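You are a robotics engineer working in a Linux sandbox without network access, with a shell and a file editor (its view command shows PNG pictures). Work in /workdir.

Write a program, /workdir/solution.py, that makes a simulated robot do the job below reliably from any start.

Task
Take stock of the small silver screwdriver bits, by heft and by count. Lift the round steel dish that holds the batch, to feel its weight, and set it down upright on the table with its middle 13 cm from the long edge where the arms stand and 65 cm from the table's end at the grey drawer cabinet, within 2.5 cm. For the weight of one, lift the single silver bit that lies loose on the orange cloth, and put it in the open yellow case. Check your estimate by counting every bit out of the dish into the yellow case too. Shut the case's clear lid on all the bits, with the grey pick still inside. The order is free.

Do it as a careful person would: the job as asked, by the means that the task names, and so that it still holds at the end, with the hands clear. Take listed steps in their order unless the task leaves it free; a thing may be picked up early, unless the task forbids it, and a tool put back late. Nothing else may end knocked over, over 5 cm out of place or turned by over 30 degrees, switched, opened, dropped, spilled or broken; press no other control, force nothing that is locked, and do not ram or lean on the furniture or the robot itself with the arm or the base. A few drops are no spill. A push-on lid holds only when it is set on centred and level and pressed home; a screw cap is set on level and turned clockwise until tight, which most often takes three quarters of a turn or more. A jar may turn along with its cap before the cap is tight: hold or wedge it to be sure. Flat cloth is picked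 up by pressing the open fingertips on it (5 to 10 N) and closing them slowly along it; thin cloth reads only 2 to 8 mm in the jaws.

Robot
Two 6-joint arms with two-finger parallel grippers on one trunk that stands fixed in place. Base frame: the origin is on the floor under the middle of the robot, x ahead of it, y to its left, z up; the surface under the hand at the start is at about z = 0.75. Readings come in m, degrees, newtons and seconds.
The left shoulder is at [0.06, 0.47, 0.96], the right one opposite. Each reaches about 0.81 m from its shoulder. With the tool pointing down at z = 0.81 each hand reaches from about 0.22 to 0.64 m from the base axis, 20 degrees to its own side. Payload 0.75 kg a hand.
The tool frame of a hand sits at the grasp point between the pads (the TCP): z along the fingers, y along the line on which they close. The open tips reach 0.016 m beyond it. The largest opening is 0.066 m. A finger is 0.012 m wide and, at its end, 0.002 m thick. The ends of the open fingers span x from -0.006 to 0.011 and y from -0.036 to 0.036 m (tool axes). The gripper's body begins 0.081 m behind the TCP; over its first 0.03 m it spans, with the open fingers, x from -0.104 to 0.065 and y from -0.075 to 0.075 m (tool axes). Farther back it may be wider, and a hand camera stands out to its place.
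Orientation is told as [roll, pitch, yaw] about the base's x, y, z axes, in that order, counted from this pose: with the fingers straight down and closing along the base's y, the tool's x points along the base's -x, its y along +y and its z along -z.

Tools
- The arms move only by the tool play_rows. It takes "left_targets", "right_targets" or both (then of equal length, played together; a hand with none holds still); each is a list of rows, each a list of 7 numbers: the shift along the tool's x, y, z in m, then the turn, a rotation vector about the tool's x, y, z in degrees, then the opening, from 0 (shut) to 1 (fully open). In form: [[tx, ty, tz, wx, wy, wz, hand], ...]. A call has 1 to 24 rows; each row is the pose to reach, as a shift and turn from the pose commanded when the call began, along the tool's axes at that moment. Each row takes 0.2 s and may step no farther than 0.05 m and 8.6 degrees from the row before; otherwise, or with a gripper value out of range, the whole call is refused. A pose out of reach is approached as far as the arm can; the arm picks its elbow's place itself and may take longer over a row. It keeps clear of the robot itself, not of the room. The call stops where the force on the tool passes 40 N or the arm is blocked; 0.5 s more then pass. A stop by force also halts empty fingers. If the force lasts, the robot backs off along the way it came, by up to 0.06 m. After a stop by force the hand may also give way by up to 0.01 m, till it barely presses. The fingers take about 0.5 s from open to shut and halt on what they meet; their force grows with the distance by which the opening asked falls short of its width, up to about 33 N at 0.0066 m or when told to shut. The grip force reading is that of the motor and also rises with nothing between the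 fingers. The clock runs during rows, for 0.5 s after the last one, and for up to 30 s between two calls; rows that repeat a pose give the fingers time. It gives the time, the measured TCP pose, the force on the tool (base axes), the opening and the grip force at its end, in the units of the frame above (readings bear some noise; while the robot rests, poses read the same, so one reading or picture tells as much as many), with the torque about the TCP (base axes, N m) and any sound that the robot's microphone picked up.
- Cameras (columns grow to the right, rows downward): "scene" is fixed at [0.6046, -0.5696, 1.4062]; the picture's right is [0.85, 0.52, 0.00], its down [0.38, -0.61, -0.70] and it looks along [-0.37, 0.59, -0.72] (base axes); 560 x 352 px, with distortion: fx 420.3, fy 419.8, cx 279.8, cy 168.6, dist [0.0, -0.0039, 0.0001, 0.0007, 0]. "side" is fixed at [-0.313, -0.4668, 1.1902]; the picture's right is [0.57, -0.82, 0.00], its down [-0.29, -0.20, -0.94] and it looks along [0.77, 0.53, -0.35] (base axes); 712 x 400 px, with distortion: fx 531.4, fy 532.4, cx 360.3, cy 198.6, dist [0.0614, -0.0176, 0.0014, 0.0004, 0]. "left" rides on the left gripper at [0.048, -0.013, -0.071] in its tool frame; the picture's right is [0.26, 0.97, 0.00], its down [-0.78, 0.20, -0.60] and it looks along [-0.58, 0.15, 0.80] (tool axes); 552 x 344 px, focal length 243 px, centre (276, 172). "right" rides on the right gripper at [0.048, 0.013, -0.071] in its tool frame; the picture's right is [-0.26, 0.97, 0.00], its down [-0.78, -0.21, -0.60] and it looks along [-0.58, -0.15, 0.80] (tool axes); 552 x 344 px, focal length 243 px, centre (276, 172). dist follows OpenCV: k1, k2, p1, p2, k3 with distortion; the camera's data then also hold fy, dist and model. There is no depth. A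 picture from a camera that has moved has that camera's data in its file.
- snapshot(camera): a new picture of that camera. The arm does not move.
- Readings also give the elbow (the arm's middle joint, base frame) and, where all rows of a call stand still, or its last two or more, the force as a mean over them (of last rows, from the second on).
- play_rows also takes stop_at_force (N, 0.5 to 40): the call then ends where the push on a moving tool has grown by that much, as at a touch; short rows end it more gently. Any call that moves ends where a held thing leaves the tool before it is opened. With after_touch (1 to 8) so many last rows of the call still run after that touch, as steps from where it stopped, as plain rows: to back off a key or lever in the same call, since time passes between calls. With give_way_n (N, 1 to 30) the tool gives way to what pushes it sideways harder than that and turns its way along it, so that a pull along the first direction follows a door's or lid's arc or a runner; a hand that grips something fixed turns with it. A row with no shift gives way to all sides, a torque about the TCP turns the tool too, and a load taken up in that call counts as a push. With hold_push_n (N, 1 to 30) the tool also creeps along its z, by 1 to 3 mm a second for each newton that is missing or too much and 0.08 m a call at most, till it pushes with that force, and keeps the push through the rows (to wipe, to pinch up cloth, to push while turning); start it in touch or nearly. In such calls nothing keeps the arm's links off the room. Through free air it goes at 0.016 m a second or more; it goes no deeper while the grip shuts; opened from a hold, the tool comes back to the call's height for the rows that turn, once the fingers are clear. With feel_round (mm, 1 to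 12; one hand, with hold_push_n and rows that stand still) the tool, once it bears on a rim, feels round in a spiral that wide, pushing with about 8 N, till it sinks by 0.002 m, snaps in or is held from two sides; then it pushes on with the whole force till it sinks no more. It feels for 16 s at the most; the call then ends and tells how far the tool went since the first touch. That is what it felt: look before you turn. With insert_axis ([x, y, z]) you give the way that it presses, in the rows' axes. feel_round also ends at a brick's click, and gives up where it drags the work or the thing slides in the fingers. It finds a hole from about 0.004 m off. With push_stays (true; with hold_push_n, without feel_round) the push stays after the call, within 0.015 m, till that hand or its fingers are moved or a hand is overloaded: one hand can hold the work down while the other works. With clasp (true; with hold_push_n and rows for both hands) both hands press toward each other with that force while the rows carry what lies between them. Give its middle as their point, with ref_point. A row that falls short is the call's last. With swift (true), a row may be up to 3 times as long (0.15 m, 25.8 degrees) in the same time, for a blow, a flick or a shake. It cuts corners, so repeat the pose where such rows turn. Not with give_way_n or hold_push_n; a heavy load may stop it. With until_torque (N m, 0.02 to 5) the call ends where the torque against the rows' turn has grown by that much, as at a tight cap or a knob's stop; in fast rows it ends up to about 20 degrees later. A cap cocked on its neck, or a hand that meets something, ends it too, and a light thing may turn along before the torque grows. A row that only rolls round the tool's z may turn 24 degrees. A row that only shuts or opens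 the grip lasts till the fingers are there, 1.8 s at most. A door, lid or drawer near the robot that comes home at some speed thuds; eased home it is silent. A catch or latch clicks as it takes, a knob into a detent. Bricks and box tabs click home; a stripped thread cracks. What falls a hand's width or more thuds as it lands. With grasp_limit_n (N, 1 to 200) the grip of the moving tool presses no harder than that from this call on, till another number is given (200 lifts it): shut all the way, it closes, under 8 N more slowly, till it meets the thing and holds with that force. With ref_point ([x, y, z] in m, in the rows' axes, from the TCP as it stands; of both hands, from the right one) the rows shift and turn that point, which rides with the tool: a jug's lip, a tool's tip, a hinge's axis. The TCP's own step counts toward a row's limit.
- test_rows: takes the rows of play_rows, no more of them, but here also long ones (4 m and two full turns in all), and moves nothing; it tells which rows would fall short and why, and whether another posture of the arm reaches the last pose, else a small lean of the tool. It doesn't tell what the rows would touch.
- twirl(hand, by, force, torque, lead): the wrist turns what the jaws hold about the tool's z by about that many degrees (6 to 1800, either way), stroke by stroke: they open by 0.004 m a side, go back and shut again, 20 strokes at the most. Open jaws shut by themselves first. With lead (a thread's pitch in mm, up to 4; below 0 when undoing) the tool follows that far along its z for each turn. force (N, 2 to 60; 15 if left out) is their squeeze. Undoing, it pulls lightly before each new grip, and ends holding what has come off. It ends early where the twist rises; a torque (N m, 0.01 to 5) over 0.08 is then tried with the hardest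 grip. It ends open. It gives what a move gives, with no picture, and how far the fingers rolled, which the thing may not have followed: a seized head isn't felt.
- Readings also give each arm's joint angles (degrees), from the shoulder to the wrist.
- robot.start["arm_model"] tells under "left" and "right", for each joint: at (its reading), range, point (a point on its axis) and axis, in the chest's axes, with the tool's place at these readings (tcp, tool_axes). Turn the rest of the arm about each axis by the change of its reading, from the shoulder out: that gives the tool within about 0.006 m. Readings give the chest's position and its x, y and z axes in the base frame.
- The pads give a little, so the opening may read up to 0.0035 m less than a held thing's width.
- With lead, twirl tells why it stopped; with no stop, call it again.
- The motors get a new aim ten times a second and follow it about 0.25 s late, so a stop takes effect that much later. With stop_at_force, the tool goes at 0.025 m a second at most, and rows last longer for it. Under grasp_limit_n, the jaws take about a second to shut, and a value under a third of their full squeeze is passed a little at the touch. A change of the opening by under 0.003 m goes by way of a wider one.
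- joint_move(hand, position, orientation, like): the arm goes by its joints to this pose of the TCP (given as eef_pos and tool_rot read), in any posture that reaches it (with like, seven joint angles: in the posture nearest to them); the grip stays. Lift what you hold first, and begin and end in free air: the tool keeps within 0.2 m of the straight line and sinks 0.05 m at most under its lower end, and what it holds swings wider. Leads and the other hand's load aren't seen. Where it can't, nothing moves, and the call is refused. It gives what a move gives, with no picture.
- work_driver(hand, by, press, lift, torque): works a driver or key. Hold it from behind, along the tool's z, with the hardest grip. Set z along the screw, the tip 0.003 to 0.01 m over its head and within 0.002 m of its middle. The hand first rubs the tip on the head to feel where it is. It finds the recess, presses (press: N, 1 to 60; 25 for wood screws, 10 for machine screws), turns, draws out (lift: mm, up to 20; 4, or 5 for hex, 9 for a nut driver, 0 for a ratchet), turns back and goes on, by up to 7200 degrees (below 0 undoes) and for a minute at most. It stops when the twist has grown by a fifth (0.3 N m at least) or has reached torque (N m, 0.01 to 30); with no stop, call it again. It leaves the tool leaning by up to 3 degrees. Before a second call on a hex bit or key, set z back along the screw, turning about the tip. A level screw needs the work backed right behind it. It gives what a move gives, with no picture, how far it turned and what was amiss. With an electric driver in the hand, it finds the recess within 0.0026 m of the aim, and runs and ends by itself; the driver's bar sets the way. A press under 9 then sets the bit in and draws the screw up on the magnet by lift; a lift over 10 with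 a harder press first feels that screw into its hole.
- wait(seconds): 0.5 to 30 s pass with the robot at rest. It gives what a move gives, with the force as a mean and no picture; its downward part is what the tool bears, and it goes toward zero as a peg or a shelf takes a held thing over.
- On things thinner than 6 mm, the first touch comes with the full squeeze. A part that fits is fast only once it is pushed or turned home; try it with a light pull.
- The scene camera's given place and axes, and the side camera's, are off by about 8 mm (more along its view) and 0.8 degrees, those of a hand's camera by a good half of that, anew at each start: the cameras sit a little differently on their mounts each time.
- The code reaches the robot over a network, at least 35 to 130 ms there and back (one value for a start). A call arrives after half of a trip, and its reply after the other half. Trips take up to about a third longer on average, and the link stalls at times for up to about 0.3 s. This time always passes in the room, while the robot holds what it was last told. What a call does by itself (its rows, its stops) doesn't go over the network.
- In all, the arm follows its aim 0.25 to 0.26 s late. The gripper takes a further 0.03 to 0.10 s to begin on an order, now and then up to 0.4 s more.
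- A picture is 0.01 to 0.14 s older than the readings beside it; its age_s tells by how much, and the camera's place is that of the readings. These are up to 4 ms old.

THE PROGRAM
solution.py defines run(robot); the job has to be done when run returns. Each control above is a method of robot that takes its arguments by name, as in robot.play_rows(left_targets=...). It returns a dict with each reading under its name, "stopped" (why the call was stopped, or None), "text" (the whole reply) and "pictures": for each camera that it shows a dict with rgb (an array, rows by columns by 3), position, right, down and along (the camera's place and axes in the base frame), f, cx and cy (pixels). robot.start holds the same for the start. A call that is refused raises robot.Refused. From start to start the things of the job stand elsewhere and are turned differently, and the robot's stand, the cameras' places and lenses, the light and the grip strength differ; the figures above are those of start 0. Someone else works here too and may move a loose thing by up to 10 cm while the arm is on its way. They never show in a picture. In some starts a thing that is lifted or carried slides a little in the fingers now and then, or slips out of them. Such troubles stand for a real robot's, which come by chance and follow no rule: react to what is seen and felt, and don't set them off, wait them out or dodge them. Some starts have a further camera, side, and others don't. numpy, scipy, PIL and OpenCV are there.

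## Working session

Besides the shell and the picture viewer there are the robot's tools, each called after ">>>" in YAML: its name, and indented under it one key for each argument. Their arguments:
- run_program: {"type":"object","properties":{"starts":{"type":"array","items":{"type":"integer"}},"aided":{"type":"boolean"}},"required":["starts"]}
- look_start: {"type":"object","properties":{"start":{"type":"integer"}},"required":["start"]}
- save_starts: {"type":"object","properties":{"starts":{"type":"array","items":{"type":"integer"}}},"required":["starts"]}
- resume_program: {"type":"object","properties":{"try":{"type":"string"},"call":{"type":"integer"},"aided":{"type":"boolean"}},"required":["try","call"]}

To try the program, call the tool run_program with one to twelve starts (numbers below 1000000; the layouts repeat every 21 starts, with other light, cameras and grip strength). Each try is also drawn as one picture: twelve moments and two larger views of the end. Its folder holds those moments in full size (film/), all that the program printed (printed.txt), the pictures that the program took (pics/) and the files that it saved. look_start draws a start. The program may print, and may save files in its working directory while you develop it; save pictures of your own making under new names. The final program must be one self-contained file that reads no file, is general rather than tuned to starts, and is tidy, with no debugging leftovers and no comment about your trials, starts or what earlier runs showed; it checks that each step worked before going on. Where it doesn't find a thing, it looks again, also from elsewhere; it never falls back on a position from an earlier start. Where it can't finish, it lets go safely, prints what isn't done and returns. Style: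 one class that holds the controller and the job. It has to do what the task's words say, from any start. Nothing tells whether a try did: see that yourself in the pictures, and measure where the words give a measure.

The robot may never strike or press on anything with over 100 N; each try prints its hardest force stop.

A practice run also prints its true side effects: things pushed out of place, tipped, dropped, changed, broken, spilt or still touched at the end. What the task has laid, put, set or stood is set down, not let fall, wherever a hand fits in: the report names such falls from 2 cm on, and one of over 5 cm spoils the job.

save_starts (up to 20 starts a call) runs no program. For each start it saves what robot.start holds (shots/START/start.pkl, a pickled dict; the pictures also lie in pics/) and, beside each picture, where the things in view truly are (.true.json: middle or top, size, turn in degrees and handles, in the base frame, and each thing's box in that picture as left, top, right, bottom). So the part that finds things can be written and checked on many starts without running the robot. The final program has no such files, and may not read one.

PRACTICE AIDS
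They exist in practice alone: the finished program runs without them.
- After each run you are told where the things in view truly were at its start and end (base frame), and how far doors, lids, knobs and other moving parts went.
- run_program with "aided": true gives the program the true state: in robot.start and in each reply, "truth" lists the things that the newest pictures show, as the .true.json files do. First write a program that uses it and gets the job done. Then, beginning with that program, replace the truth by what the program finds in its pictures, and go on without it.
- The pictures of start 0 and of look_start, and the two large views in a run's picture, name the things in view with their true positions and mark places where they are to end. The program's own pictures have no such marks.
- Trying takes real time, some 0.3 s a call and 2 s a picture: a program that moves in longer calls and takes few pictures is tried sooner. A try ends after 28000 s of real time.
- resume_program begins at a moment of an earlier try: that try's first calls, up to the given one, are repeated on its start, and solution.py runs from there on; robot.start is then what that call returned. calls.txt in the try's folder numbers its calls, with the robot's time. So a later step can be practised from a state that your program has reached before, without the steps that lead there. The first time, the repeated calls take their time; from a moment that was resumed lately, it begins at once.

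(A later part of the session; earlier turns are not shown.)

```bash
cd /workdir && cat src/d_job.py | head -420
```

```text
    # ------------------------------------------------------------------ finding a way

    def bearing(self, hand, point):
        x, y = point[:2] - self.arms[hand].shoulder[:2]
        return np.degrees(np.arctan2(y, x))

    def distance(self, hand, *points):
        return max(np.linalg.norm(point[:2] - self.arms[hand].shoulder[:2]) for point in points)

    def hand_for(self, *points):
        """The hand that has to reach least far."""
        return min(HANDS, key=lambda hand: self.distance(hand, *points))

    def eye_for(self, point):
        """The hand that is out already, if it can look at the point."""
        return next((hand for hand in self.busy if self.distance(hand, point) < 0.69), self.hand_for(point))

    def leaned(self, hand, pose, roll_only=False):
        """The pose, with the fingers leaned away from the shoulder as far as it takes to ease the arm."""
        ahead, aside = heading(np.radians(self.bearing(hand, pose) - pose[3]))
        step = np.r_[0, 0, 0, 0, (np.sign(aside), 0) if roll_only else (aside, -ahead)]
        return next((option for option in pose + np.arange(40)[:, None] * step if
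                     self.stretch(hand, option) <= min(EASY_STRETCH + 0.002 * np.hypot(*option[4:]), STRETCH)), pose)

    def raised(self, hand, pose, z):
        return self.leaned(hand, pose + UP * max(z - pose[2], 0))

    def over_case(self, hand, u, v, z, roll_only=False):
        case = self.place("case")
        return self.leaned(hand, np.r_[to_world(case, [u, v]), z, np.degrees(case[2]), 0, 0], roll_only)

    def room(self, points, dish=None):
        """How far points keep from the robot's plate, the case, its open lid and, if dish is 1, the outside of
        the dish's wall or, if it is -1, its inside."""
        z = points[:, 2]
        u, v = to_local(self.place("case"), points[:, :2]).T
        beyond = [(points[:, 0] - PLATE_X, z - PLATE_Z),
                  (np.abs(u) - CASE_HALF[0], np.abs(v) - CASE_HALF[1], z - CASE_RIM_Z - LID_DEPTH * self.clicked)]
        if not self.clicked:
            beyond.append((np.abs(u - 0.064) - 0.028, np.abs(v) - CASE_HALF[1], z - 0.821))
        if dish:
            wall = DISH_RADIUS - (DISH_RIM_Z - z) * np.tan(np.radians(DISH_SLANT))
            beyond.append((dish * (np.linalg.norm(points[:, :2] - self.place("dish")[:2], axis=1) - wall),
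                           z - DISH_RIM_Z))
        return min(np.max(sides, axis=0).min() for sides in beyond)

    def travel(self, hand, goal, opening=None):
        """Go to a pose with the other hand out of the way, rising as needed; a held bit may slip and is kept low."""
        for other in self.busy - {hand}:
            self.park(other)
        self.busy.add(hand)
        arm, start = self.arms[hand], self.pose(hand)
        gap = arm.opening if opening is None else opening
        levels = TRAVEL_LEVELS if arm.taken_at is None else (BIT_LEVEL,) + TRAVEL_LEVELS
        first, last = self.raised(hand, start, levels[0]), self.raised(hand, goal, levels[0])
        count = max(np.linalg.norm((last - first)[:3]) / 0.029, np.linalg.norm((last - first)[3:]) / 6.8)
        route = np.linspace(first, last, int(count) + 2)
        clear = [next((z for z in levels if self.room(hand_points(self.raised(hand, pose, z), gap), dish=1) > 0.005),
                      levels[-1]) for pose in route]
        route = [self.raised(hand, pose, z) for pose, z in zip(route, maximum_filter1d(clear, 3))]
        self.move(hand, *route, goal, opening=gap, rest=1)

    def park(self, hand):
        self.busy.discard(hand)
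        self.move(hand, self.raised(hand, self.pose(hand), TRAVEL_LEVELS[-1]))
        self.move(hand, PARKED[hand], opening=FULL_GAP, rest=1)

    # ------------------------------------------------------------------ looking round

    def survey(self):
        """Find the table's corner, the case and the dish."""
        first = {hand: self.make_view(hand, self.robot.start["pictures"][hand]) for hand in HANDS}
        for hand in reversed(HANDS):
            self.park(hand)
        for hand in HANDS:
            view = self.picture(hand)
            self.find_fingers([first[hand], view])
            self.learn(view, ["table"])
            self.learn(first[hand], ["case", "dish"])
        for done, (x, y, pitch) in enumerate(LOOKOUTS):
            if done >= 2 and self.seen >= {"edge", "end", "case", "dish"}:
                break
            hand = self.hand_for(np.array([x, y]))
            self.travel(hand, self.leaned(hand, np.array([x, y, 0.99, 0, 0, pitch])))
            self.look(hand, table=True)
        if not self.seen >= {"edge", "end"}:
            raise GiveUp("the table's corner was not seen")
        for thing in {"case", "dish"} - self.seen:
            self.find(thing, np.array([0.39, 0.0]))

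    def look_at(self, hand, point, swing, z):
        """A view of a point on the table from a little before it, swung round it by so many degrees."""
        yaw = self.bearing(hand, point) + swing
        self.travel(hand, self.leaned(hand, np.r_[point[:2] - 0.07 * heading(np.radians(yaw)), z, yaw, 0, 0]), FULL_GAP)
        return self.look(hand)

    def spots_round(self, point):
        """Places on the table to look at, nearest to the point first."""
        spots = [np.array(spot) for spot in product((0.28, 0.39, 0.5), np.arange(-0.42, 0.43, 0.12))]
        return sorted(spots, key=lambda spot: np.linalg.norm(spot - point[:2]))

    def find(self, thing, near):
        for spot in self.spots_round(near):
            if thing in self.look_at(self.eye_for(spot), spot, 0, 0.93).found:
                return
        raise GiveUp(f"the {thing} is nowhere to be seen")

    def inspect(self, hand, thing):
        """Three close views of the thing as it now stands, from different sides; they also calibrate the arm."""
        views = []
        sense = np.sign(self.pose(hand)[3] - self.bearing(hand, self.place(thing))) or 1.0
        for swing, z in 2 * [(45, 0.865), (0, 0.85), (-45, 0.845), (-22, 0.87), (22, 0.85)]:
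            view = self.look_at(hand, self.place(thing), sense * swing, z)
            if thing in view.found:
                views = [view] + views * (thing not in view.moved)
            elif not views:
                self.find(thing, self.place(thing))
            if len(views) == 3:
                self.calibrated.add(hand)
                return views
        raise GiveUp(f"the {thing} cannot be made out")

    # ------------------------------------------------------------------ holding and weighing

    def load(self, hand):
        return -self.reading.get(hand + "_mean force", self.reading[hand + "_wrist_force"])[2]

    def weigh(self, hand):
        """The load on the hand; the mean of rising and sinking cancels most of the joints' friction."""
        pose, loads = self.pose(hand), []
        for stop in (pose + 0.012 * UP, pose):
            self.move(hand, stop, speed=0.05, rest=4)
            loads.append(self.load(hand))
        return np.mean(loads)

    def touch_down(self, hand, pose):
        """Feel for the ground at a pose, then come just down to it; False if the fingers meet something higher."""
        self.move(hand, pose + 0.009 * UP, speed=0.05, rest=1)
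        for depth in (0.002, 0.005):
            self.move(hand, pose - depth * UP, speed=0.025, rest=1, free=False)
            ground = self.pose(hand)[2] - pose[2]
            if ground > 0.0015 - depth:
                break
        if ground > 0.006:
            return False
        self.move(hand, pose + (ground + 0.01) * UP, speed=0.05)
        self.move(hand, pose + (ground + 0.004) * UP, speed=0.025, rest=1)
        for depth in (0.0, 0.001, 0.002, 0.003):
            self.move(hand, pose + (ground - depth) * UP, speed=0.025, rest=1, free=False)
            if self.pose(hand)[2] < pose[2] + ground + 0.0006:
                break
        return True

    def take(self, hand, widest):
        """Shut the fingers; True if they hold something no wider than that."""
        if self.grip(hand, 0.0) and EMPTY_GAP < self.gap(hand) < widest:
            self.arms[hand].taken_at = self.pose(hand)[2]
        return self.arms[hand].taken_at is not None

    def release(self, hand, opening):
        self.arms[hand].taken_at = None
        self.grip(hand, opening)

    def let_go(self):
        """Set down what a hand still holds, and take both hands away."""
        for hand in list(self.busy):
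            arm, pose = self.arms[hand], self.pose(hand)
            level, arm.taken_at = arm.taken_at, None
            try:
                if level is not None:
                    self.move(hand, pose + UP * (level - pose[2]), speed=0.04, free=False)
                    self.release(hand, self.gap(hand) + 0.008)
                self.park(hand)
            except self.failures as reason:
                print(f"Not done: taking the {hand} hand away ({reason}).")

    # ------------------------------------------------------------------ the bits

    def pick_pose(self, hand, bit, ground):
        """Fingertips on the ground on either side of the bit, or None.

        Near a wall they shift across the bit; where that is not enough, they lean along it and stand askew to it."""
        bearing, across, options = self.bearing(hand, bit), heading(bit[2] + np.pi / 2), []
        for skew, pitch in product((0, 20, -20, 40, -40), (0, 15, -15, 30, -30)):
            for half_turn, shift in product((0, -180, 180), PICK_SHIFTS[abs(skew)]):
                swing = wrap(np.degrees(bit[2]) + skew - bearing, 180) + half_turn
                pose = self.leaned(hand, np.r_[bit[:2] + shift * across, LEVEL[ground], bearing + swing, 0, pitch])
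                pose += UP * (LEVEL[ground] - hand_points(pose, PICK_GAP)[:, 2].min())
                room = self.room(hand_points(pose + 0.002 * UP, PICK_GAP), dish=-1 if ground == "dish" else 1)
                awkward = 0.3 * abs(shift) + 1e-5 * (abs(swing) + 10 * abs(skew) + 6 * abs(pitch))
                if room > -0.006 and self.reaches(hand, pose):
                    options.append((min(room, 0.003) - awkward, pose))
            if any(score > 0.001 for score, _ in options):
                break
        return max(options, key=lambda option: option[0])[1] if options else None

    def hover(self, hand, pose):
        """A view from as close behind the pose, along the fingers, as they have room for when open."""
        for back in np.arange(0.04, 0.1, 0.01):
            stop = self.leaned(hand, np.r_[pose[:3] - back * tool_axes(pose)[:, 2], pose[3:]])
            if self.room(hand_points(stop, FULL_GAP), dish=1) > 0.005:
                break
        self.travel(hand, stop, FULL_GAP)
        return self.look(hand)

    def line_up(self, hand, bit, ground, views):
        """Hover over a bit and look again; the pose to take it in, or None. The views showed it in the dish."""
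        for _ in range(3):
            pose = self.pick_pose(hand, bit, ground)
            if pose is None:
                return None
            view = self.hover(hand, pose)
            if ground == "cloth":
                bits = self.bits_on_cloth(view, bit, 0.04, TRACE if bit[3] > SURE else FAINT)
            else:
                bits = [] if "dish" in view.moved else self.bits_in_dish(views + [view] * ("dish" in view.found))
            if not bits:
                return None
            last, bit = bit, min(bits, key=lambda other: np.linalg.norm(other[:2] - bit[:2]))
            if np.linalg.norm(bit[:2] - last[:2]) < 0.012 and abs(wrap(bit[2] - last[2], np.pi)) < 0.3:
                return self.pick_pose(hand, bit, ground)
        return None

    def pick(self, hand, bit, ground, views):
        """Take a bit and lift it; False if the fingers did not get it."""
        pose = self.line_up(hand, bit, ground, views)
        if pose is None:
            return False
        weigh = ground == "cloth" and not self.stowed
        tare = self.weigh(hand) if weigh else 0.0
        self.grip(hand, PICK_GAP)
        held = self.touch_down(hand, pose) and self.take(hand, 0.0045 if ground == "cloth" else 0.009)
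        if not held:
            self.release(hand, 0.012)
        self.move(hand, self.raised(hand, pose, TRAVEL_LEVELS[0]), speed=0.06)
        if held and weigh:
            print(f"One bit weighs {max(self.weigh(hand) - tare, 0):.1f} N; the joints tell no finer than about 1 N.")
        return held

    def put_in_case(self, hand):
        """Lay the held bit in a free place of the case."""
        slot = max(CASE_SLOTS, key=lambda slot: min([1] + [np.abs(to_local(bit, slot) / [0.02, 0.012]).max()
                                                           for bit in self.stowed]))
        vain = 0
        for _ in range(12):
            ahead, z = CASE_VIEWS[vain % len(CASE_VIEWS)]
            self.travel(hand, self.over_case(hand, slot[0] + ahead, slot[1], z))
            view = self.look(hand)
            if "case" in view.found and "case" not in view.moved:
                break
            vain = 0 if "case" in view.found else vain + 1
        else:
            raise GiveUp("the case is not under the hand")
        if vain:
            self.travel(hand, self.over_case(hand, *slot, BIT_LEVEL))
        self.move(hand, self.over_case(hand, *slot, CASE_FLOOR_Z + 0.013), speed=0.05, rest=1)
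        self.move(hand, self.over_case(hand, *slot, CASE_FLOOR_Z + 0.003), speed=0.03, rest=1, free=False)
        self.release(hand, self.gap(hand) + 0.004)  # opened wider, the fingers may jam between the ribs
        self.laid += 1
        self.move(hand, self.over_case(hand, *slot, TRAVEL_LEVELS[0]), speed=0.06)

    def nudge(self, hand, point, ground):
        """Pinch a bit that lies on the case's wall or against it, closing along the wall, and lay it clear of it.

        The point is given in the case's axes; returns by how much the bit was shifted."""
        (beyond, gap, shift), (apart, outward) = NUDGES[ground], off_case(point)
        point = point + (beyond - apart) * heading(outward)
        for hovering in (False, True):
            case = self.place("case")
            pose = self.pick_pose(hand, np.r_[to_world(case, point), case[2] + outward], ground)
            if pose is None or not (hovering or "case" in self.hover(hand, pose).found):
                return np.zeros(2)
        self.grip(hand, gap)
        held = (self.touch_down(hand, pose) and self.grip(hand, 0.0)
                and (EMPTY_GAP < self.gap(hand) < 0.006 or abs(self.gap(hand) - BIT_LENGTH) < 0.005))
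        step = np.r_[held * shift * heading(case[2] + outward), 0, 0, 0, 0]
        if held:
            self.move(hand, pose + 0.012 * UP, pose + step + 0.012 * UP, speed=0.04)
            self.move(hand, pose + step + 0.002 * UP, speed=0.03, rest=1, free=False)
        self.release(hand, self.gap(hand) + 0.008)
        self.move(hand, self.raised(hand, pose + step, TRAVEL_LEVELS[0]), speed=0.06)
        return step[:2]

    def check_case(self, hand):
        """Count the bits in the case; one that lies on its rim would stop the lid and is moved in first."""
        views = self.inspect(hand, "case")
        for _ in range(3):
            point = self.bit_on_rim(views)
            if point is None:
                break
            self.nudge(hand, point, "rim")
            views = self.inspect(hand, "case")
        self.stowed = self.bits_in_case(views)

    def ferry(self, hand, bit, ground, views=None):
        """Take one bit to the case and count what lies there afterwards; False if no bit was lifted."""
        if hand not in self.calibrated:
            self.inspect(hand, "case")
        point = to_local(self.place("case"), bit[:2])
        if ground == "cloth" and off_case(point)[0] < 0.011:
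            bit = bit + np.r_[self.nudge(hand, point, ground), 0, 0]
        try:
            if not self.pick(hand, bit, ground, views):
                self.misses.append(bit[:2])
                return False
            self.put_in_case(hand)
        except Slipped:
            self.drops.append(self.pose(hand)[:2])
        self.check_case(hand)
        return True

    def untried(self, bits):
        """The bits, less those that the fingers have missed too often for how clearly they show."""
        return [bit for bit in bits
                if sum(np.linalg.norm(bit[:2] - miss) < 0.008 for miss in self.misses) < bit[3] / 0.06]

    def fetch_from_cloth(self, near, looks):
        """Search the cloth round a point and ferry the first bit that is found; faint ones count in a second round."""
        for least, spot in product((SURE, FAINT), self.spots_round(near)[:looks]):
            view = self.look_at(self.eye_for(spot), spot, next(self.swings), 0.87)
            for bit in self.untried(self.bits_on_cloth(view, spot, 0.2, least))[:2]:
                hand = self.hand_for(bit, self.place("case"))
                if self.distance(hand, bit) < PICK_RANGE and self.ferry(hand, bit, "cloth"):
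                    return True
        return False

    def stow_loose_bit(self):
        self.inspect(self.hand_for(self.place("case")), "case")
        for looks in (6, 6, 6, 24, 6):
            fetched = self.fetch_from_cloth(self.drops.pop() if self.drops else self.place("case"), looks)
            if self.stowed or (self.laid and not fetched):
                self.loose, self.drops = 1, []
                return
        raise GiveUp("it was not found or not held")

    def count_out(self):
        """Ferry bits till the dish is seen empty, then gather those that were dropped or are missing."""
        doubts = 0  # faint marks followed up in vain
        for _ in range(30):
            hand = self.hand_for(self.place("dish"), self.place("case"))
            views = self.inspect(hand, "dish")
            bits = self.untried(self.bits_in_dish(views))
            clear = [bit for bit in bits if bit[3] > 0.17]
            counted = len(self.stowed) - self.loose
            self.batch = max(self.batch, counted + len(clear))
            missing = self.batch - counted
            if clear:
                self.ferry(hand, clear[0], "dish", views)
            elif bits and doubts < (8 if missing else 2):
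                doubts += not self.ferry(hand, bits[0], "dish", views)
            elif self.drops:
                self.fetch_from_cloth(self.drops.pop(), 4)
            elif not missing or not self.fetch_from_cloth(self.place("case"), 12):
                break
        else:
            raise GiveUp("the dish does not get empty")
        print(f"By count the batch is {self.batch} bits; {len(self.stowed)} bits in all are seen in the case.")
        if max(len(self.stowed), self.laid) < self.batch + self.loose:
            print(f"Not done: {missing} of the bits could not be found again.")

    # ------------------------------------------------------------------ the dish

    def goal(self):
        return to_world(self.place("table"), CLOTH_OVERHANG + GOAL_ON_TABLE)

    def look_at_goal(self):
        """See the goal and the table's edge before it in one picture."""
        hand = self.eye_for(self.goal())
        self.travel(hand, self.leaned(hand, np.array([0.29, self.goal()[1], 0.97, 0, 0, 25])), FULL_GAP)
        self.look(hand, table=True)

    def plan_carry(self, target):
        """Hand, side of the rim and free spot that bring the dish nearest to the target."""
        centre = self.place("dish")[:2]
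        for spot in np.linspace(target, centre, int(np.linalg.norm(target - centre) / 0.01) + 2):
            if self.room(dish_points(spot, 0)) < 0 and np.linalg.norm(spot - centre) > 0.001:
                continue
            for hand in sorted(HANDS, key=lambda hand: self.distance(hand, centre, spot)):
                for azimuth in SIDE[hand] * np.array([112, 127, 97, 142, 82, 157, 67]):
                    poses = [rim_pose(hand, place, azimuth, RIM_DEPTH, lift)
                             for place in (centre, spot) for lift in (0, HEFT_LIFT)]
                    if all(self.reaches(hand, pose) and self.room(hand_points(pose, RIM_GAP)) > 0.003
                           for pose in poses):
                        return hand, azimuth, spot
        raise GiveUp("no hand can take the dish")

    def dish_route(self, start, end):
        """Waypoints that lead the dish past the front of the case, and the lift that clears what is in the way."""
        route = np.linspace(start, end, int(np.linalg.norm(end - start) / 0.015) + 2)
        for point in route[1:-1]:
            while point[0] > PLATE_X + DISH_RADIUS + 0.008 and self.room(dish_points(point, 0)) < 0.005:
                point[0] -= 0.004
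        clear = min(self.room(dish_points(point, CARRY_LIFT - 0.015)) for point in route) > 0
        return route, CARRY_LIFT if clear else 0.1

    def carry_dish(self, target, weigh=False):
        """Take the dish by its wall and set it down at or towards the target; False if it was not held throughout."""
        hand, azimuth, spot = self.plan_carry(target)
        if hand not in self.calibrated:
            self.inspect(hand, "dish")
            return False

        def at(depth, lift=0.0, centre=None):
            return rim_pose(hand, self.place("dish")[:2] if centre is None else centre, azimuth, depth, lift)

        for depth in (-0.09, -0.03):
            self.travel(hand, self.leaned(hand, at(depth)), FULL_GAP)
            view = self.look(hand)
            if "dish" not in view.found or "dish" in view.moved:
                return False
        tare = self.weigh(hand) if weigh else 0.0
        self.move(hand, at(-0.01), opening=RIM_GAP, speed=0.05)
        self.move(hand, at(RIM_DEPTH), speed=0.05, rest=1)
        held = self.take(hand, 0.008)
        try:
            if held:
                route, lift = self.dish_route(self.place("dish")[:2], spot)
                self.move(hand, at(RIM_DEPTH, CARRY_LIFT), speed=0.05)
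                if weigh:
```

```bash
cd /workdir && sed -n 420,520p src/d_job.py; cat src/c_bits.py
```

```text
                if weigh:
                    self.move(hand, at(RIM_DEPTH, HEFT_LIFT), speed=0.05)
                    print(f"The dish with its batch weighs about {self.weigh(hand) - tare:.1f} N.")
                self.move(hand, *[at(RIM_DEPTH, lift, point) for point in route], speed=0.08)
                self.move(hand, at(RIM_DEPTH, 0.018, spot), speed=0.04, free=False)
                self.move(hand, at(RIM_DEPTH, -0.002, spot), speed=0.03, rest=1, free=False)
        except Slipped:
            held = False
        self.release(hand, 0.025)
        pose = self.pose(hand)
        self.state[STATE["dish"]][:2] += pose[:2] - at(RIM_DEPTH)[:2]
        self.covariance[STATE["dish"], STATE["dish"]] += np.diag([0.01, 0.01, 0]) ** 2
        self.move(hand, pose + at(-0.04) - at(RIM_DEPTH), speed=0.06)
        return held

    def heft_dish(self):
        """Lift the dish with its batch; it goes to its goal now unless it is handier for counting where it stands."""
        self.look_at_goal()
        for _ in range(7):
            dish, case = self.place("dish")[:2], self.place("case")[:2]
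            spots = [self.goal(), dish] if np.linalg.norm(dish - case) > 0.15 else [self.goal()]
            target = min(spots, key=lambda spot: self.distance(self.hand_for(spot, case), spot, case))
            if self.carry_dish(target, weigh=True):
                return
            self.inspect(self.eye_for(self.place("dish")), "dish")
        raise GiveUp("the dish could not be held")

    def place_dish(self):
        for _ in range(8):
            self.inspect(self.eye_for(self.place("dish")), "dish")
            self.look_at_goal()
            if np.linalg.norm(self.place("dish")[:2] - self.goal()) < GOAL_SLACK:
                return
            self.carry_dish(self.goal())
        raise GiveUp("the dish does not come to its place")

    # ------------------------------------------------------------------ the lid

    def shut_lid(self):
        """Sweep the lid over with the shut fingers and press on it till the latch clicks."""
        for _ in range(4):
            hand = self.hand_for(to_world(self.place("case"), [BEHIND_LID, 0]))
            self.inspect(hand, "case")

            def at(u, z):
                return self.over_case(hand, u, 0, z, roll_only=True)

            self.travel(hand, at(-0.02, 0.86))
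            if "case" in self.look(hand).moved:
                continue
            self.travel(hand, at(BEHIND_LID, 0.86), 0.0)
            self.move(hand, at(BEHIND_LID, 0.767), speed=0.06)
            angles = [131, 125, 120, 115, 110, 105, 100, 92, 85, 72, 60, 45, 30, 16, 3]
            self.move(hand, *[at(*lid_push(angle)) for angle in angles], at(-0.018, 0.776), speed=0.05, free=False)
            for z in (0.768, 0.764, 0.76):
                if not self.clicked:
                    self.move(hand, at(-0.018, z), speed=0.03, rest=1, free=False)
            self.move(hand, at(-0.025, TRAVEL_LEVELS[0]), speed=0.06)
            if self.clicked:
                return
        raise GiveUp("its latch did not click")

    # ------------------------------------------------------------------ the job

    def attempt(self, step, name):
        """Do a step, once more if it fails; True if it worked."""
        for last in (False, True):
            try:
                step()
                return True
            except self.failures as reason:
                if last:
                    print(f"Not done: {name} ({reason}).")
                self.let_go()
        return False

    def work(self):
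        if not self.attempt(self.survey, "the whole job"):
            return
        self.attempt(self.stow_loose_bit, "putting the loose bit in the case")
        self.attempt(self.heft_dish, "hefting the dish")
        if self.attempt(self.count_out, "counting the bits into the case"):
            self.attempt(self.shut_lid, "shutting the lid")
        else:
            print("Not done: shutting the lid (bits may still be in the dish).")
        self.attempt(self.place_dish, "setting the dish in its place")
        self.let_go()


def run(robot):
    Stocktaker(robot).work()

    # ------------------------------------------------------------------ finding bits

    def bit_marks(self, view, places, ground):
        """Where the view shows the places, and how much each stands out from its surroundings.

        On steel a bit differs in brightness; elsewhere it lacks colour, unlike both a shadow and a gleam."""
        z = LEVEL[ground] + BIT_WIDTH / 2
        pixels = project(view, at_height(places, z))[0]
        known = self.from_above(view, places, z)[0]
        red, green, blue = (sample(channel, pixels) for channel in cv2.split(view.rgb))
        if ground == "dish":
            contrast = np.abs(green - surroundings(green)) / (surroundings(green) + 0.2)
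            return known, known * contrast / (contrast + 0.1)
        chroma, saturation = red - blue, (red - blue) / (red + 0.02)
        if ground in ("case", "rim"):
            usual = np.median(saturation[known]) if known.any() else 1.0
            around = np.maximum(surroundings(np.where(known, saturation, usual), 41), 0.01)
            return known, known * np.clip(1 - saturation / around, 0, 1)
        left = np.maximum(chroma / (surroundings(chroma) + 0.01), saturation / (surroundings(saturation) + 0.01))
        return known, known * np.clip(1 - left, 0, 1) * (surroundings(saturation) > 0.3)

    def bits_in_dish(self, views):
        """Bits on the dish's floor, from views of it as it now stands."""
        offsets = grid((0, 0), 0.07, BIT_RASTER)
        radius = np.linalg.norm(offsets, axis=-1)
        known, marks = np.sum([self.bit_marks(view, offsets + view.found["dish"][:2], "dish") for view in views], 0)
        marks, rings = marks / np.maximum(known, 1), np.round(radius / BIT_RASTER)
        for ring in np.unique(rings[(known > 0) & (radius > DISH_FLOOR_RADIUS - 0.012)]):
            marks[rings == ring] -= np.median(marks[(rings == ring) & (known > 0)])
        marks = np.maximum(marks, 0) * (radius < DISH_FLOOR_RADIUS)
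        return bars(offsets + self.place("dish")[:2], marks, radius < DISH_FLOOR_RADIUS - 0.003, 0.09)

    def bits_in_case(self, views):
        """Bits in the case, in its own axes, from views of it as it stands. On the grey pick only a gleam tells."""
        offsets = grid((0, 0), 0.085, BIT_RASTER)
        rasters = [(view, to_world(view.found["case"], offsets)) for view in views]
        known, marks = np.sum([self.bit_marks(view, places, "case") for view, places in rasters], 0)
        inside = (np.abs(offsets) < CASE_HALF - 0.002).all(-1)
        marks = inside * marks / np.maximum(known, 1)
        core = cv2.erode(np.uint8(marks > 0.35), disc(0.007))
        if core.any():
            blues = [self.from_above(view, places, CASE_FLOOR_Z + 0.003, view.rgb[..., 2])[1]
                     for view, places in rasters]
            gleam = np.max([blue / max(np.median(blue[core > 0]), 0.2) for blue in blues], 0)
            marks *= np.where(cv2.dilate(core, disc(0.01)), np.clip(3 * (gleam - 1.1), 0, 1), 1)
        return bars(offsets, marks, inside, 0.25, crowded=True)

    def bit_on_rim(self, views):
        """Where a bit lies on the rim of the case, in its axes, or None. The grey hinge is left out."""
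        offsets = grid((0, 0), 0.085, BIT_RASTER)
        known, marks = np.sum([self.bit_marks(view, to_world(view.found["case"], offsets), "rim") for view in views], 0)
        rim = (np.abs(off_case(offsets)[0] + 0.0015) <= 0.001) & (offsets[..., 0] < CASE_HALF[0] - 0.005)
        marks *= rim / np.maximum(known, 1)
        spot, around = (correlate(marks, disc(radius)) / np.maximum(correlate(rim, disc(radius)), 1)
                        for radius in (0.0015, 0.009))
        score = rim * (spot - around)
        return offsets[peak_of(score)] if score.max() > 0.12 else None

    def bits_on_cloth(self, view, centre, half, least):
        """Bits that lie on the cloth within half of centre. A cord looks like a shaded bit, but runs on."""
        places = grid(centre, half + BIT_LENGTH, BIT_RASTER)
        known, cloth, red, blue = self.from_above(view, places, TABLE_Z, view.masks["cloth"] | view.masks["yellow"],
                                                  view.rgb[..., 0], view.rgb[..., 2])
        allowed = known & (cv2.blur(cloth, (25, 25)) > 0.6 * cv2.blur(np.float32(known), (25, 25)))
        allowed &= (np.abs(places - centre[:2]) < half).all(-1)
        allowed &= (to_local(self.place("table"), places) > 0.008).all(-1)
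        allowed &= (np.abs(to_local(self.place("case"), places) - [0.01, 0]) > CASE_HALF + [0.01, 0]).any(-1)
        dark = cv2.connectedComponents(np.uint8((red < 0.45) & (blue >= 0.42 * red)))[1]

        def runs_on(bit):
            apart = np.abs(to_local(bit, places))
            patch = np.isin(dark, dark[(apart < [0.014, 0.004]).all(-1)]) & (dark > 0)
            return (patch & (apart > [0.02, 0.008]).any(-1)).sum() > 10

        found = bars(places, self.bit_marks(view, places, "cloth")[1], allowed, least)
        return [bit for bit in found if not runs_on(bit)]
```

```bash
cd /workdir && sed -n 1,260p src/b_core.py
```

```text
class Stocktaker:
    """Controller, eyes and job."""

    def __init__(self, robot):
        self.robot = robot
        self.reading = robot.start
        self.failures = (GiveUp, robot.Refused, np.linalg.LinAlgError)
        self.state = np.zeros(33)
        self.covariance = np.diag(np.r_[ARM_SIGMA, ARM_SIGMA, [0.3, 0.3, 0.1], LOOSE["case"], LOOSE["dish"]] ** 2)
        self.state[STATE["table"]] = 0.2, -0.6, 0.0  # only a point to start the search for the corner from
        self.seen = set()
        self.hinge_votes = 0.0
        self.busy = set(HANDS)  # hands that are not parked
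        self.calibrated = set()  # hands that have seen a thing closely from several sides
        self.clicked = False  # the lid's latch has been heard
        self.stowed = []  # bits seen in the case, in its axes
        self.laid = 0  # bits that the fingers have let go of in the case
        self.loose = 0  # 1 once the loose bit is in the case
        self.batch = 0  # bits known to belong to the dish
        self.drops = []  # where bits left the fingers unasked
        self.misses = []  # where the fingers found no bit
        self.swings = cycle(SEARCH_SWINGS)  # so that a second search does not have the same blind spots
        self.arms = {hand: self.make_arm(hand) for hand in HANDS}
        for hand in HANDS:
            self.take_readings(hand)

    # ------------------------------------------------------------------ kinematics

    def make_arm(self, hand):
        start = self.robot.start
        model, picture = start["arm_model"][hand], start["pictures"][hand]
        chest = np.array(start["chest position"])
        axes = np.array(model["axis"])[JOINTS]
        position, tool = self.read_tool(hand)
        lens, lens_axes = self.read_camera(picture)
        return SimpleNamespace(
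            zero=np.radians(model["at"])[JOINTS], limits=np.radians(model["range"])[JOINTS],
            points=np.array(model["point"])[JOINTS] + chest, axes=axes / np.linalg.norm(axes, axis=1)[:, None],
            tcp=np.array(model["tcp"]) + chest, tool=Rotation.from_matrix(np.array(model["tool_axes"]).T).as_matrix(),
            shoulder=np.array(model["point"][1]) + chest,
            mount=(tool.T @ (lens - position), tool.T @ lens_axes), mount_error=np.zeros(6),
            joints=None, command=(position, tool), slip=np.zeros(6), lag=SHOULDER_LAG.copy(), opening=FULL_GAP,
            taken_at=None)

    def read_tool(self, hand):
        axes = Rotation.from_euler("xyz", self.reading[hand + "_tool_rot"], degrees=True).as_matrix() @ DOWN
        return np.array(self.reading[hand + "_eef_pos"]), axes

    @staticmethod
    def read_camera(picture):
        axes = np.column_stack([picture["right"], picture["down"], picture["along"]])
        return np.array(picture["position"]), Rotation.from_matrix(axes).as_matrix()

    def forward(self, hand, joints):
        """TCP, tool axes and Jacobian at these joint angles."""
        arm = self.arms[hand]
        rotation, shift, axes, points = np.eye(3), np.zeros(3), [], []
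        for axis, point, angle in zip(arm.axes, arm.points, joints - arm.zero):
            axes.append(rotation @ axis)
            points.append(rotation @ point + shift)
            rotation = rotation @ turn(axis * angle)
            shift = points[-1] - rotation @ point
        tcp = rotation @ arm.tcp + shift
        return tcp, rotation @ arm.tool, np.vstack([np.cross(axes, tcp - points).T, np.transpose(axes)])

    def inverse(self, hand, tcp, tool, joints):
        """Joint angles near the given ones that put the tool there, or None."""
        for _ in range(40):
            now, axes, jacobian = self.forward(hand, joints)
            error = np.r_[tcp - now, turn_of(tool @ axes.T)]
            if np.abs(error).max() < 2e-6:
                return joints
            step = np.linalg.solve(jacobian.T @ jacobian + 1e-6 * np.eye(6), jacobian.T @ error)
            joints = joints + step * min(1.0, 0.4 / np.abs(step).max())
        return None

    def true_tool(self, hand, joints, state=None):
        """Where the tool truly is when the motors read these angles."""
        errors = (self.state if state is None else state)[STATE[hand]]
        tcp, tool, _ = self.forward(hand, joints + errors[:6])
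        tilt, shoulder = turn(errors[9:]), self.arms[hand].shoulder
        return shoulder + tilt @ (tcp - shoulder) + errors[6:9], tilt @ tool

    def joints_for(self, hand, pose, near=None):
        """Motor angles that truly put the fingertips at pose, or None."""
        arm, errors, tool = self.arms[hand], self.state[STATE[hand]], tool_axes(pose)
        if near is None:
            reach = pose[:2] - arm.shoulder[:2]
            bearing = np.arctan2(reach[1], reach[0])
            near = np.array([-SIDE[hand] * bearing, 0.5, 1.1, 0, 1.4, SIDE[hand] * (np.radians(pose[3]) - bearing)])
        tilt = turn(errors[9:])
        tcp = arm.shoulder + tilt.T @ (pose[:3] - tool @ TIP - errors[6:9] - arm.shoulder)
        joints = self.inverse(hand, tcp, tilt.T @ tool, near + errors[:6])
        return None if joints is None else joints - errors[:6]

    def stretch(self, hand, pose):
        return np.linalg.norm(pose[:3] - WRIST_TO_TIP * tool_axes(pose)[:, 2] - self.arms[hand].shoulder)

    def reaches(self, hand, pose):
        if self.stretch(hand, pose) > STRETCH:
            return False
        joints, limits = self.joints_for(hand, pose), self.arms[hand].limits
        return joints is not None and (joints > limits[:, 0] + 0.06).all() and (joints < limits[:, 1] - 0.06).all()

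    def pose(self, hand):
        """The true pose of the fingertips, with the yaw counted as the wrist has turned."""
        joints = self.arms[hand].joints
        tcp, tool = self.true_tool(hand, joints)
        angles = Rotation.from_matrix(tool @ DOWN).as_euler("ZXY", degrees=True)
        wound = np.degrees(SIDE[hand] * (joints[5] - joints[0]))
        angles[0] = wound + wrap(angles[0] - wound, 360)
        return np.r_[tcp + tool @ TIP, angles]

    # ------------------------------------------------------------------ motion

    def take_readings(self, hand):
        angles = np.radians(self.reading[hand + "_joint angles"])[JOINTS]
        joints = self.inverse(hand, *self.read_tool(hand), angles)
        self.arms[hand].joints = angles if joints is None else joints

    def gap(self, hand):
        return self.reading[hand + "_finger_gap"]

    @staticmethod
    def expected_lag(arm):
        """Reading less command for each joint; arm.slip tells which way (-1 to 1) each joint last moved."""
        sinking = (arm.slip[1] + 1) / 2
        return (1 - sinking) * arm.lag[0] + sinking * arm.lag[1] - JOINT_DRAG * arm.slip

    def play(self, hand, commands, opening):
        """Play commanded tool poses; False if the robot stopped them."""
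        arm = self.arms[hand]
        arm.opening = opening
        for first in range(0, len(commands), 24):
            part, (origin, axes) = commands[first:first + 24], arm.command
            rows = [np.r_[axes.T @ (tcp - origin), np.degrees(turn_of(axes.T @ tool)), opening / FULL_GAP].tolist()
                    for tcp, tool in part]
            self.reading = self.robot.play_rows(**{hand + "_targets": rows})
            self.take_readings(hand)
            stopped = self.reading["stopped"] or "out of reach" in self.reading["text"]
            arm.command = self.read_tool(hand) if stopped else part[-1]
            self.clicked |= "click" in str(self.reading.get("heard"))
            if arm.taken_at is not None and (self.gap(hand) < EMPTY_GAP or "left the tool" in str(stopped)):
                arm.taken_at = None
                raise Slipped
            if stopped:
                return False
        return True

    def grip(self, hand, opening):
        """Open or shut the fingers; a stop by force halts them, so it may take several goes."""
        return any(self.play(hand, [self.arms[hand].command], opening) for _ in range(3))

    def move(self, hand, *poses, opening=None, speed=0.15, rest=0, free=True):
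        """Take the fingertips along straight lines through poses. A free move ends in the air.

        With the arm stretched out, friction alone can set off the force stop; the move then goes on more slowly."""
        for slowness in (1, 2, 4):
            track = [self.pose(hand)]
            for pose in poses:
                change = pose - track[-1]
                stretch = max(self.stretch(hand, pose), self.stretch(hand, track[-1]))
                step = 0.2 * min(speed, np.interp(stretch, (0.5, 0.58), (0.15, 0.075))) / slowness
                count = int(max(np.linalg.norm(change[:3]) / step, np.linalg.norm(change[3:]) * slowness / 7.0)) + 1
                track += list(np.linspace(track[-1], pose, count + 1)[1:])
            if self.follow(hand, track[1:], self.arms[hand].opening if opening is None else opening, rest, free):
                return
            apart = np.linalg.norm((track[:-1] - self.pose(hand)) * [1, 1, 1, 0.002, 0.002, 0.002], axis=1)
            poses = track[apart.argmin() + 1:]
        raise GiveUp(f"the {hand} arm is blocked")

    def follow(self, hand, track, opening, rest, free):
        """Play one row for each pose, leading every joint by its friction; in free air, learn that friction."""
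        arm = self.arms[hand]
        joints, commands = arm.joints, [arm.command]
        for last, pose in zip([self.pose(hand)] + track, track):
            target = self.joints_for(hand, pose, joints)
            if target is None:
                raise GiveUp("a pose is out of the arm's reach")
            arm.slip, joints = np.clip(arm.slip + (target - joints) / 0.0025, -1, 1), target
            commands += self.steps(commands[-1], self.forward(hand, joints - self.expected_lag(arm))[:2],
                                   min(np.linalg.norm((pose - last)[:3]) + 0.014, 0.048))
        done = self.play(hand, commands[1:] + commands[-1:] * rest, opening)
        commanded = self.inverse(hand, *arm.command, arm.joints)
        if done and free and commanded is not None:
            surprise = arm.joints - commanded - self.expected_lag(arm)
            arm.lag += np.outer([0.8 - 0.2 * arm.slip[1], 0.8 + 0.2 * arm.slip[1]], surprise)
        return done

    @staticmethod
    def steps(start, end, longest):
        """Commands from start to end, none longer than that nor turning more than a row may."""
        shift, twist = end[0] - start[0], turn_of(end[1] @ start[1].T)
        count = int(max(np.linalg.norm(shift) / longest, np.degrees(np.linalg.norm(twist)) / 8.4)) + 1
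        return [(start[0] + shift * k / count, turn(twist * k / count) @ start[1]) for k in range(1, count + 1)]

    # ------------------------------------------------------------------ pictures and calibration

    def picture(self, hand):
        return self.make_view(hand, self.robot.snapshot(camera=hand)["pictures"][hand])

    def look(self, hand, table=False):
        """Take a picture with that hand's camera and learn from it; under its lid the case has another outline."""
        view = self.picture(hand)
        self.learn(view, ["table"] * table + ["case"] * (not self.clicked) + ["dish"])
        return view

    def make_view(self, hand, picture):
        arm = self.arms[hand]
        lens, axes = self.read_camera(picture)
        tool = axes @ arm.mount[1].T
        joints = self.inverse(hand, lens - tool @ arm.mount[0], tool, arm.joints)
        rgb = cv2.GaussianBlur(picture["rgb"].astype(np.float32) / 255, (0, 0), 0.6)
        return SimpleNamespace(hand=hand, rgb=rgb, f=picture["f"], centre=np.array([picture["cx"], picture["cy"]]),
                               joints=arm.joints if joints is None else joints, gap=self.gap(hand),
                               position=None, axes=None, clear=None, found={}, moved=set())

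    def on_tool(self, view, error=None):
        """The view's camera in the tool frame."""
        arm = self.arms[view.hand]
        error = arm.mount_error if error is None else error
        return SimpleNamespace(position=arm.mount[0] + error[:3], axes=turn(error[3:]) @ arm.mount[1],
                               f=view.f, centre=view.centre)

    def aim(self, view, state, own=np.zeros(6)):
        """Set the view's camera pose from a state of the filter and the picture's own small error."""
        tcp, tool = self.true_tool(view.hand, view.joints, state)
        camera = self.on_tool(view)
        view.position, view.axes = tcp + tool @ camera.position + own[:3], turn(own[3:]) @ tool @ camera.axes

    def find_fingers(self, views):
        """Fit the camera's seat on the hand to the outline of the open fingers."""
        edges = finger_edges(FULL_GAP, -1) + finger_edges(FULL_GAP, 1)
        shares = np.linspace(0.15, 0.85, 8)
        points = np.array([start + share * run for start, run, _ in edges for share in shares])
        tangents = np.array([sense * run / np.linalg.norm(run) for _, run, sense in edges for _ in shares])
        shades = [-np.minimum(view.rgb[..., 0], 0.6) for view in views]
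        camera = self.on_tool(views[0], np.zeros(6))
        normals = picture_normals(camera, points, tangents)[1]
        shifts = np.array(list(product(np.arange(-0.012, 0.0121, 0.001), repeat=3)))
        pixels = project(camera, points - shifts[:, None])[0]
        contrast = sum(sample(shade, pixels - 2 * normals) - sample(shade, pixels + 2 * normals) for shade in shades)
        error = np.r_[shifts[contrast.sum(1).argmax()], 0, 0, 0]
        sigma = np.r_[[0.004] * 3, np.radians([0.25] * 3)]
        for window in (4, 2):
            pixels = project(self.on_tool(views[0], error), points)[0]
            found = [find_edges(shade, pixels, normals, window) for shade in shades]

            def misfit(scaled):
                pixels = project(self.on_tool(views[0], scaled * sigma), points)[0]
                return np.concatenate([((pixels - edge) * normals).sum(1)[fall > 0.06] for edge, fall in found]
                                      + [0.4 * scaled])

            error = least_squares(misfit, error / sigma, loss="soft_l1", f_scale=0.5).x * sigma
        self.arms[views[0].hand].mount_error = error

    def clear_of_fingers(self, view):
        """1 where the picture shows the room, 0 where it may show the hand's own fingers."""
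        clear = np.ones(view.rgb.shape[:2], np.uint8)
        camera = self.on_tool(view)
```

```bash
cd /workdir && cat dev/rim.py dev/rs.sh dev/wrap.py dev/ed.py; ls; ls tries 2>/dev/null | tail -5
```

```text
# ---- development harness: each bit is let go near the case's rim once, as if it had slipped ----
def disturbed(R, P):
    rng = np.random.default_rng(int(abs(sum(R.start['left_eef_pos']) * 1e4)) + SALT)
    J = Stocktaker(R); put = J.put_in_case; pick = J.pick; todo = []
    def picking(h, bit, ground, views):
        r = pick(h, bit, ground, views)
        if r and (ground == 'dish' or not hasattr(J, 'first')): todo.append(1); J.first = 1
        return r
    def dropping(h):
        if not todo: return put(h)
        todo.clear(); case = J.place('case'); wall = rng.random() < WALL
        side = rng.choice(3, p=[0.6, 0.2, 0.2]); a = rng.uniform(75, 105) if wall else rng.uniform(-50, 50)
        d = -rng.uniform(0.003, 0.008) if wall else 0.014 * np.cos(np.radians(a)) - rng.uniform(0.002, 0.008)
        u, v = [(-CASE_HALF[0] + d, rng.uniform(-0.05, 0.05)), (rng.uniform(-0.02, 0.01), CASE_HALF[1] - d), (rng.uniform(-0.02, 0.01), d - CASE_HALF[1])][side]
        p = J.pick_pose(h, np.r_[to_world(case, [u, v]), case[2] + np.radians(a + 90 * (side > 0)), 0.5], 'rim')
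        if p is None: return put(h)
        p = p + UP * rng.uniform(0.002, 0.006); P('   DROP', 'wall' if wall else 'rim', round(u * 1e3), round(v * 1e3))
        J.travel(h, J.raised(h, p, 0.786)); J.move(h, p, speed=0.04, rest=1, free=False); J.release(h, 0.012); J.move(h, J.raised(h, p, 0.79))
        raise Slipped
    J.pick, J.put_in_case = picking, dropping
    return J
#!/bin/bash
for r in /workdir/runs/$1_start*; do echo "== $(basename $r)"; grep -E "^   (DROP|NUDGE|STOP|GIVEUP|RIM|TAKE)|BITS.*check_case" $r/out.txt | sed -E 's/ T \[.*//; s/\.[0-9]([],])/\1/g; s/BITS [^ ]*check_case (.*)/\1/; s/STOP.*/STOP/' | awk '/^ *\[/{printf "n=%d | ", gsub(/\(/,"("); next} {gsub(/^ +/,""); printf "%s; ", $0} END{print ""}' | sed -E 's/TAKE True [0-9.]*/T/g; s/TAKE False [0-9.]*/F/g; s/RIM None/-/g'; done


# ---- development recorder ----
import pickle, time, traceback, sys, builtins
np.set_printoptions(suppress=True, linewidth=200, precision=4)
class Recorder:
    def __init__(self, robot):
        self._robot = robot; self.start = robot.start; self.Refused = robot.Refused
        self.log = [('start', {}, robot.start, '')]; self.views = []
    def __getattr__(self, name):
        def call(**kw):
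            r = getattr(self._robot, name)(**kw); self.log.append((name, kw, r, stack())); return r
        return call
def stack():
    f = sys._getframe(); out = []
    while f:
        n = f.f_code.co_name
        if hasattr(Stocktaker, n) and n not in ('work', 'attempt', 'play', 'move', 'follow', 'picture', 'look', 'learn'): out.append(n)
        f = f.f_back
    return '/'.join(out[::-1])
def run(robot):
    f = open('out.txt', 'w'); P = lambda *a: builtins.print(*a, file=f, flush=True)
    R = Recorder(robot); C = Stocktaker; mm = lambda v: (np.array(v) * 1e3).round(1).tolist()
    def hook(name, after):
        orig = getattr(C, name)
        def w(self, *a, **k):
            r = orig(self, *a, **k); after(self, r, a, k); return r
        setattr(C, name, w)
    def truth(n): return [t for t in [l for l in R.log if l[0] in ('snapshot', 'start')][-1][2].get('truth', []) if n in t['name']]
    def on_learn(J, r, a, k):
        v = a[0]; s = ''
        for t, n in (('case', 'yellow'), ('dish', 'steel parts')):
            if t in v.found:
                s += f' {t} {mm(v.found[t][:2])}' + (' %.1f' % np.degrees(v.found[t][2]) if t == 'case' else '') + ' MOVED' * (t in v.moved)
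                if truth(n): s += f' T{mm(truth(n)[0]["centre"][:2])}'
        P(len(R.log) - 1, stack(), v.hand[0], 'LOOK', s, ('table', mm(J.place('table')[:2]), round(float(np.degrees(J.place('table')[2])), 1), sorted(J.seen)) if 'table' in a[1] else '')
        d = {k: x for k, x in vars(v).items() if k not in ('rgb', 'masks', 'covariance', 'clear')}
        d.update(index=len(R.log) - 1, tag=stack(), all={t: J.place(t) for t in ('case', 'dish', 'table')}, mount=J.arms[v.hand].mount, mount_error=J.arms[v.hand].mount_error)
        R.views.append(d)
    def on_move(J, r, a, k):
        h = a[0]; e = J.pose(h) - a[-1]
        P(len(R.log) - 1, stack(), h[0], 't', J.reading['time_s'], 'to', mm(a[-1][:3]), np.round(a[-1][3:]).tolist(), 'err', mm(e[:3]), 'gap', J.gap(h), 'Fz', J.reading[h + '_wrist_force'][2], ('HOLD top %.3f' % max(p[2] for p in a[1:])) * (J.arms[h].taken_at is not None), J.reading.get('heard') or '')
    def on_bits(J, r, a, k): P('   BITS', stack(), [(*mm(b[:2]), round(np.degrees(b[2])), round(float(b[3]), 2)) for b in r[:6]], 'T', [mm(t['centre']) for t in truth('driver bit')])
    hook('learn', on_learn); hook('move', on_move)
    for n in ('bits_in_dish', 'bits_in_case', 'bits_on_cloth'): hook(n, on_bits)
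    hook('bit_on_rim', lambda J, r, a, k: P('   RIM', None if r is None else mm(r), 'T', [mm(t['centre']) for t in truth('driver bit')]))
    hook('nudge', lambda J, r, a, k: P('   NUDGE', a[2], mm(a[1]), mm(r)))
    hook('take', lambda J, r, a, k: P('   TAKE', r, J.gap(a[0])))
    def on_play(J, r, a, k):
        if not r: P('   STOP', len(R.log) - 1, J.reading['stopped'], J.reading['text'][-200:].replace(chr(10), ' '))
    hook('play', on_play)
    lg = C.let_go
    def let_go(self):
        if sys.exc_info()[1]: P('   GIVEUP', traceback.format_exc()[-900:]); builtins.print('giveup:', sys.exc_info()[1])
        lg(self)
    C.let_go = let_go
    si = Slipped.__init__
    def slipped(self): P('   SLIPPED', len(R.log) - 1, R.log[-1][2]['stopped'], R.log[-1][2].get('heard')); builtins.print('slipped at', len(R.log) - 1, stack()); si(self)
    Slipped.__init__ = slipped
    try:
        (disturbed(R, P) if "disturbed" in globals() else C(R)).work()
    except Exception:
        traceback.print_exc()
    finally:
        pickle.dump(R.log, open('log.pkl', 'wb')); pickle.dump(R.views, open('views.pkl', 'wb'))
def sub(f,a,b):
    s=open(f).read();assert s.count(a)==1,(f,a,s.count(a));open(f,'w').write(s.replace(a,b))
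def between(f,a,b,new):
    s=open(f).read();i=s.index(a);j=s.index(b,i+1);open(f,'w').write(s[:i]+new+s[j:])
A,B,C,D=['/workdir/src/%s.py'%n for n in('a_head','b_core','c_bits','d_job')]
cache
cord2.pkl
dev
mk.sh
pics
runs
shots
solution.py
src
start0
view
```

```bash
cd /workdir && ls runs | tail -8; dev/rs.sh 026; ls dev; df -h . | tail -1
```

```text
025_start14
025_start2
025_start8
026_start0
026_start13
026_start14
026_start2
026_start8
== 026_start0
T; DROP wall -40 -39; -; n=0 | NUDGE cloth [-39, -42] [-0, 0]; GIVEUP Traceback (most recent call last):; F; GIVEUP Traceback (most recent call last):; T; T; DROP wall -41 34; -; n=0 | T; DROP rim -8 61; -; n=1 | NUDGE cloth [-42, 37] [-0, -0]; NUDGE cloth [-45, 25] [-0, -0]; F; NUDGE cloth [-43, -59] [-23, -9]; T; -; n=2 | NUDGE cloth [-45, 16] [-0, -0]; T; -; n=3 | T; GIVEUP Traceback (most recent call last):; T; GIVEUP Traceback (most recent call last):; 
== 026_start13
F; T; DROP rim -16 57; -; n=1 | T; T; DROP wall -43 -4; RIM [-21, 63]; NUDGE rim [-21, 63] [0, -0]; -; n=1 | T; DROP wall -42 -40; -; n=1 | NUDGE cloth [-40, -43] [-0, 0]; NUDGE cloth [-43, -5] [-0, 0]; F; NUDGE cloth [-44, -39] [-0, 0]; F; NUDGE cloth [-46, -14] [-0, 0]; F; T; -; n=2 | T; -; n=3 | 
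== 026_start14
T; DROP rim 0 62; -; n=0 | T; -; n=1 | T; T; DROP rim -32 -23; -; n=2 | T; DROP rim -33 26; -; n=3 | T; 
== 026_start2
T; DROP wall -43 -23; -; n=0 | NUDGE cloth [-39, -24] [-0, -0]; T; GIVEUP Traceback (most recent call last):; F; NUDGE cloth [-40, 4] [0, -0]; F; NUDGE cloth [-40, 5] [1, -25]; T; -; n=1 | T; T; -; n=1 | T; DROP rim -26 -42; RIM [-32, -62]; NUDGE rim [-32, -62] [-0, 0]; RIM [-34, -55]; NUDGE rim [-34, -55] [-0, 0]; -; n=2 | F; T; 
== 026_start8
T; DROP wall -20 -69; -; n=0 | NUDGE cloth [-17, -68] [0, -25]; T; -; n=1 | T; T; DROP wall -40 -9; -; n=1 | T; DROP rim -30 9; -; n=1 | NUDGE cloth [-40, -11] [-0, 0]; NUDGE cloth [-41, -10] [-0, 0]; T; -; n=3 | 
an1.py
an2.py
an3.py
an4.py
an5.py
an6.py
an7.py
base.py
bits.py
camerr.py
casec.py
caseg.py
casep.py
casetop.py
casev.py
clothv.py
collect.py
cord.py
cord2.py
cov.py
crops.py
ed.py
exp1.py
exp2.py
exp3.py
exp4.py
feas.py
fit.py
fitmask.py
fr.py
harness.py
kin.py
lib.py
lu.py
marks.py
masks.py
mont.py
pics.py
plate.py
poses.pkl
rec.py
replay.py
rim.py
rimc.py
rimt.py
rimv.py
rp.py
rs.sh
sheet.py
slab.py
sm.sh
summ.py
tab.py
wide.py
wrap.py
/dev/vda        252G  9.3G   72G  12% /
```

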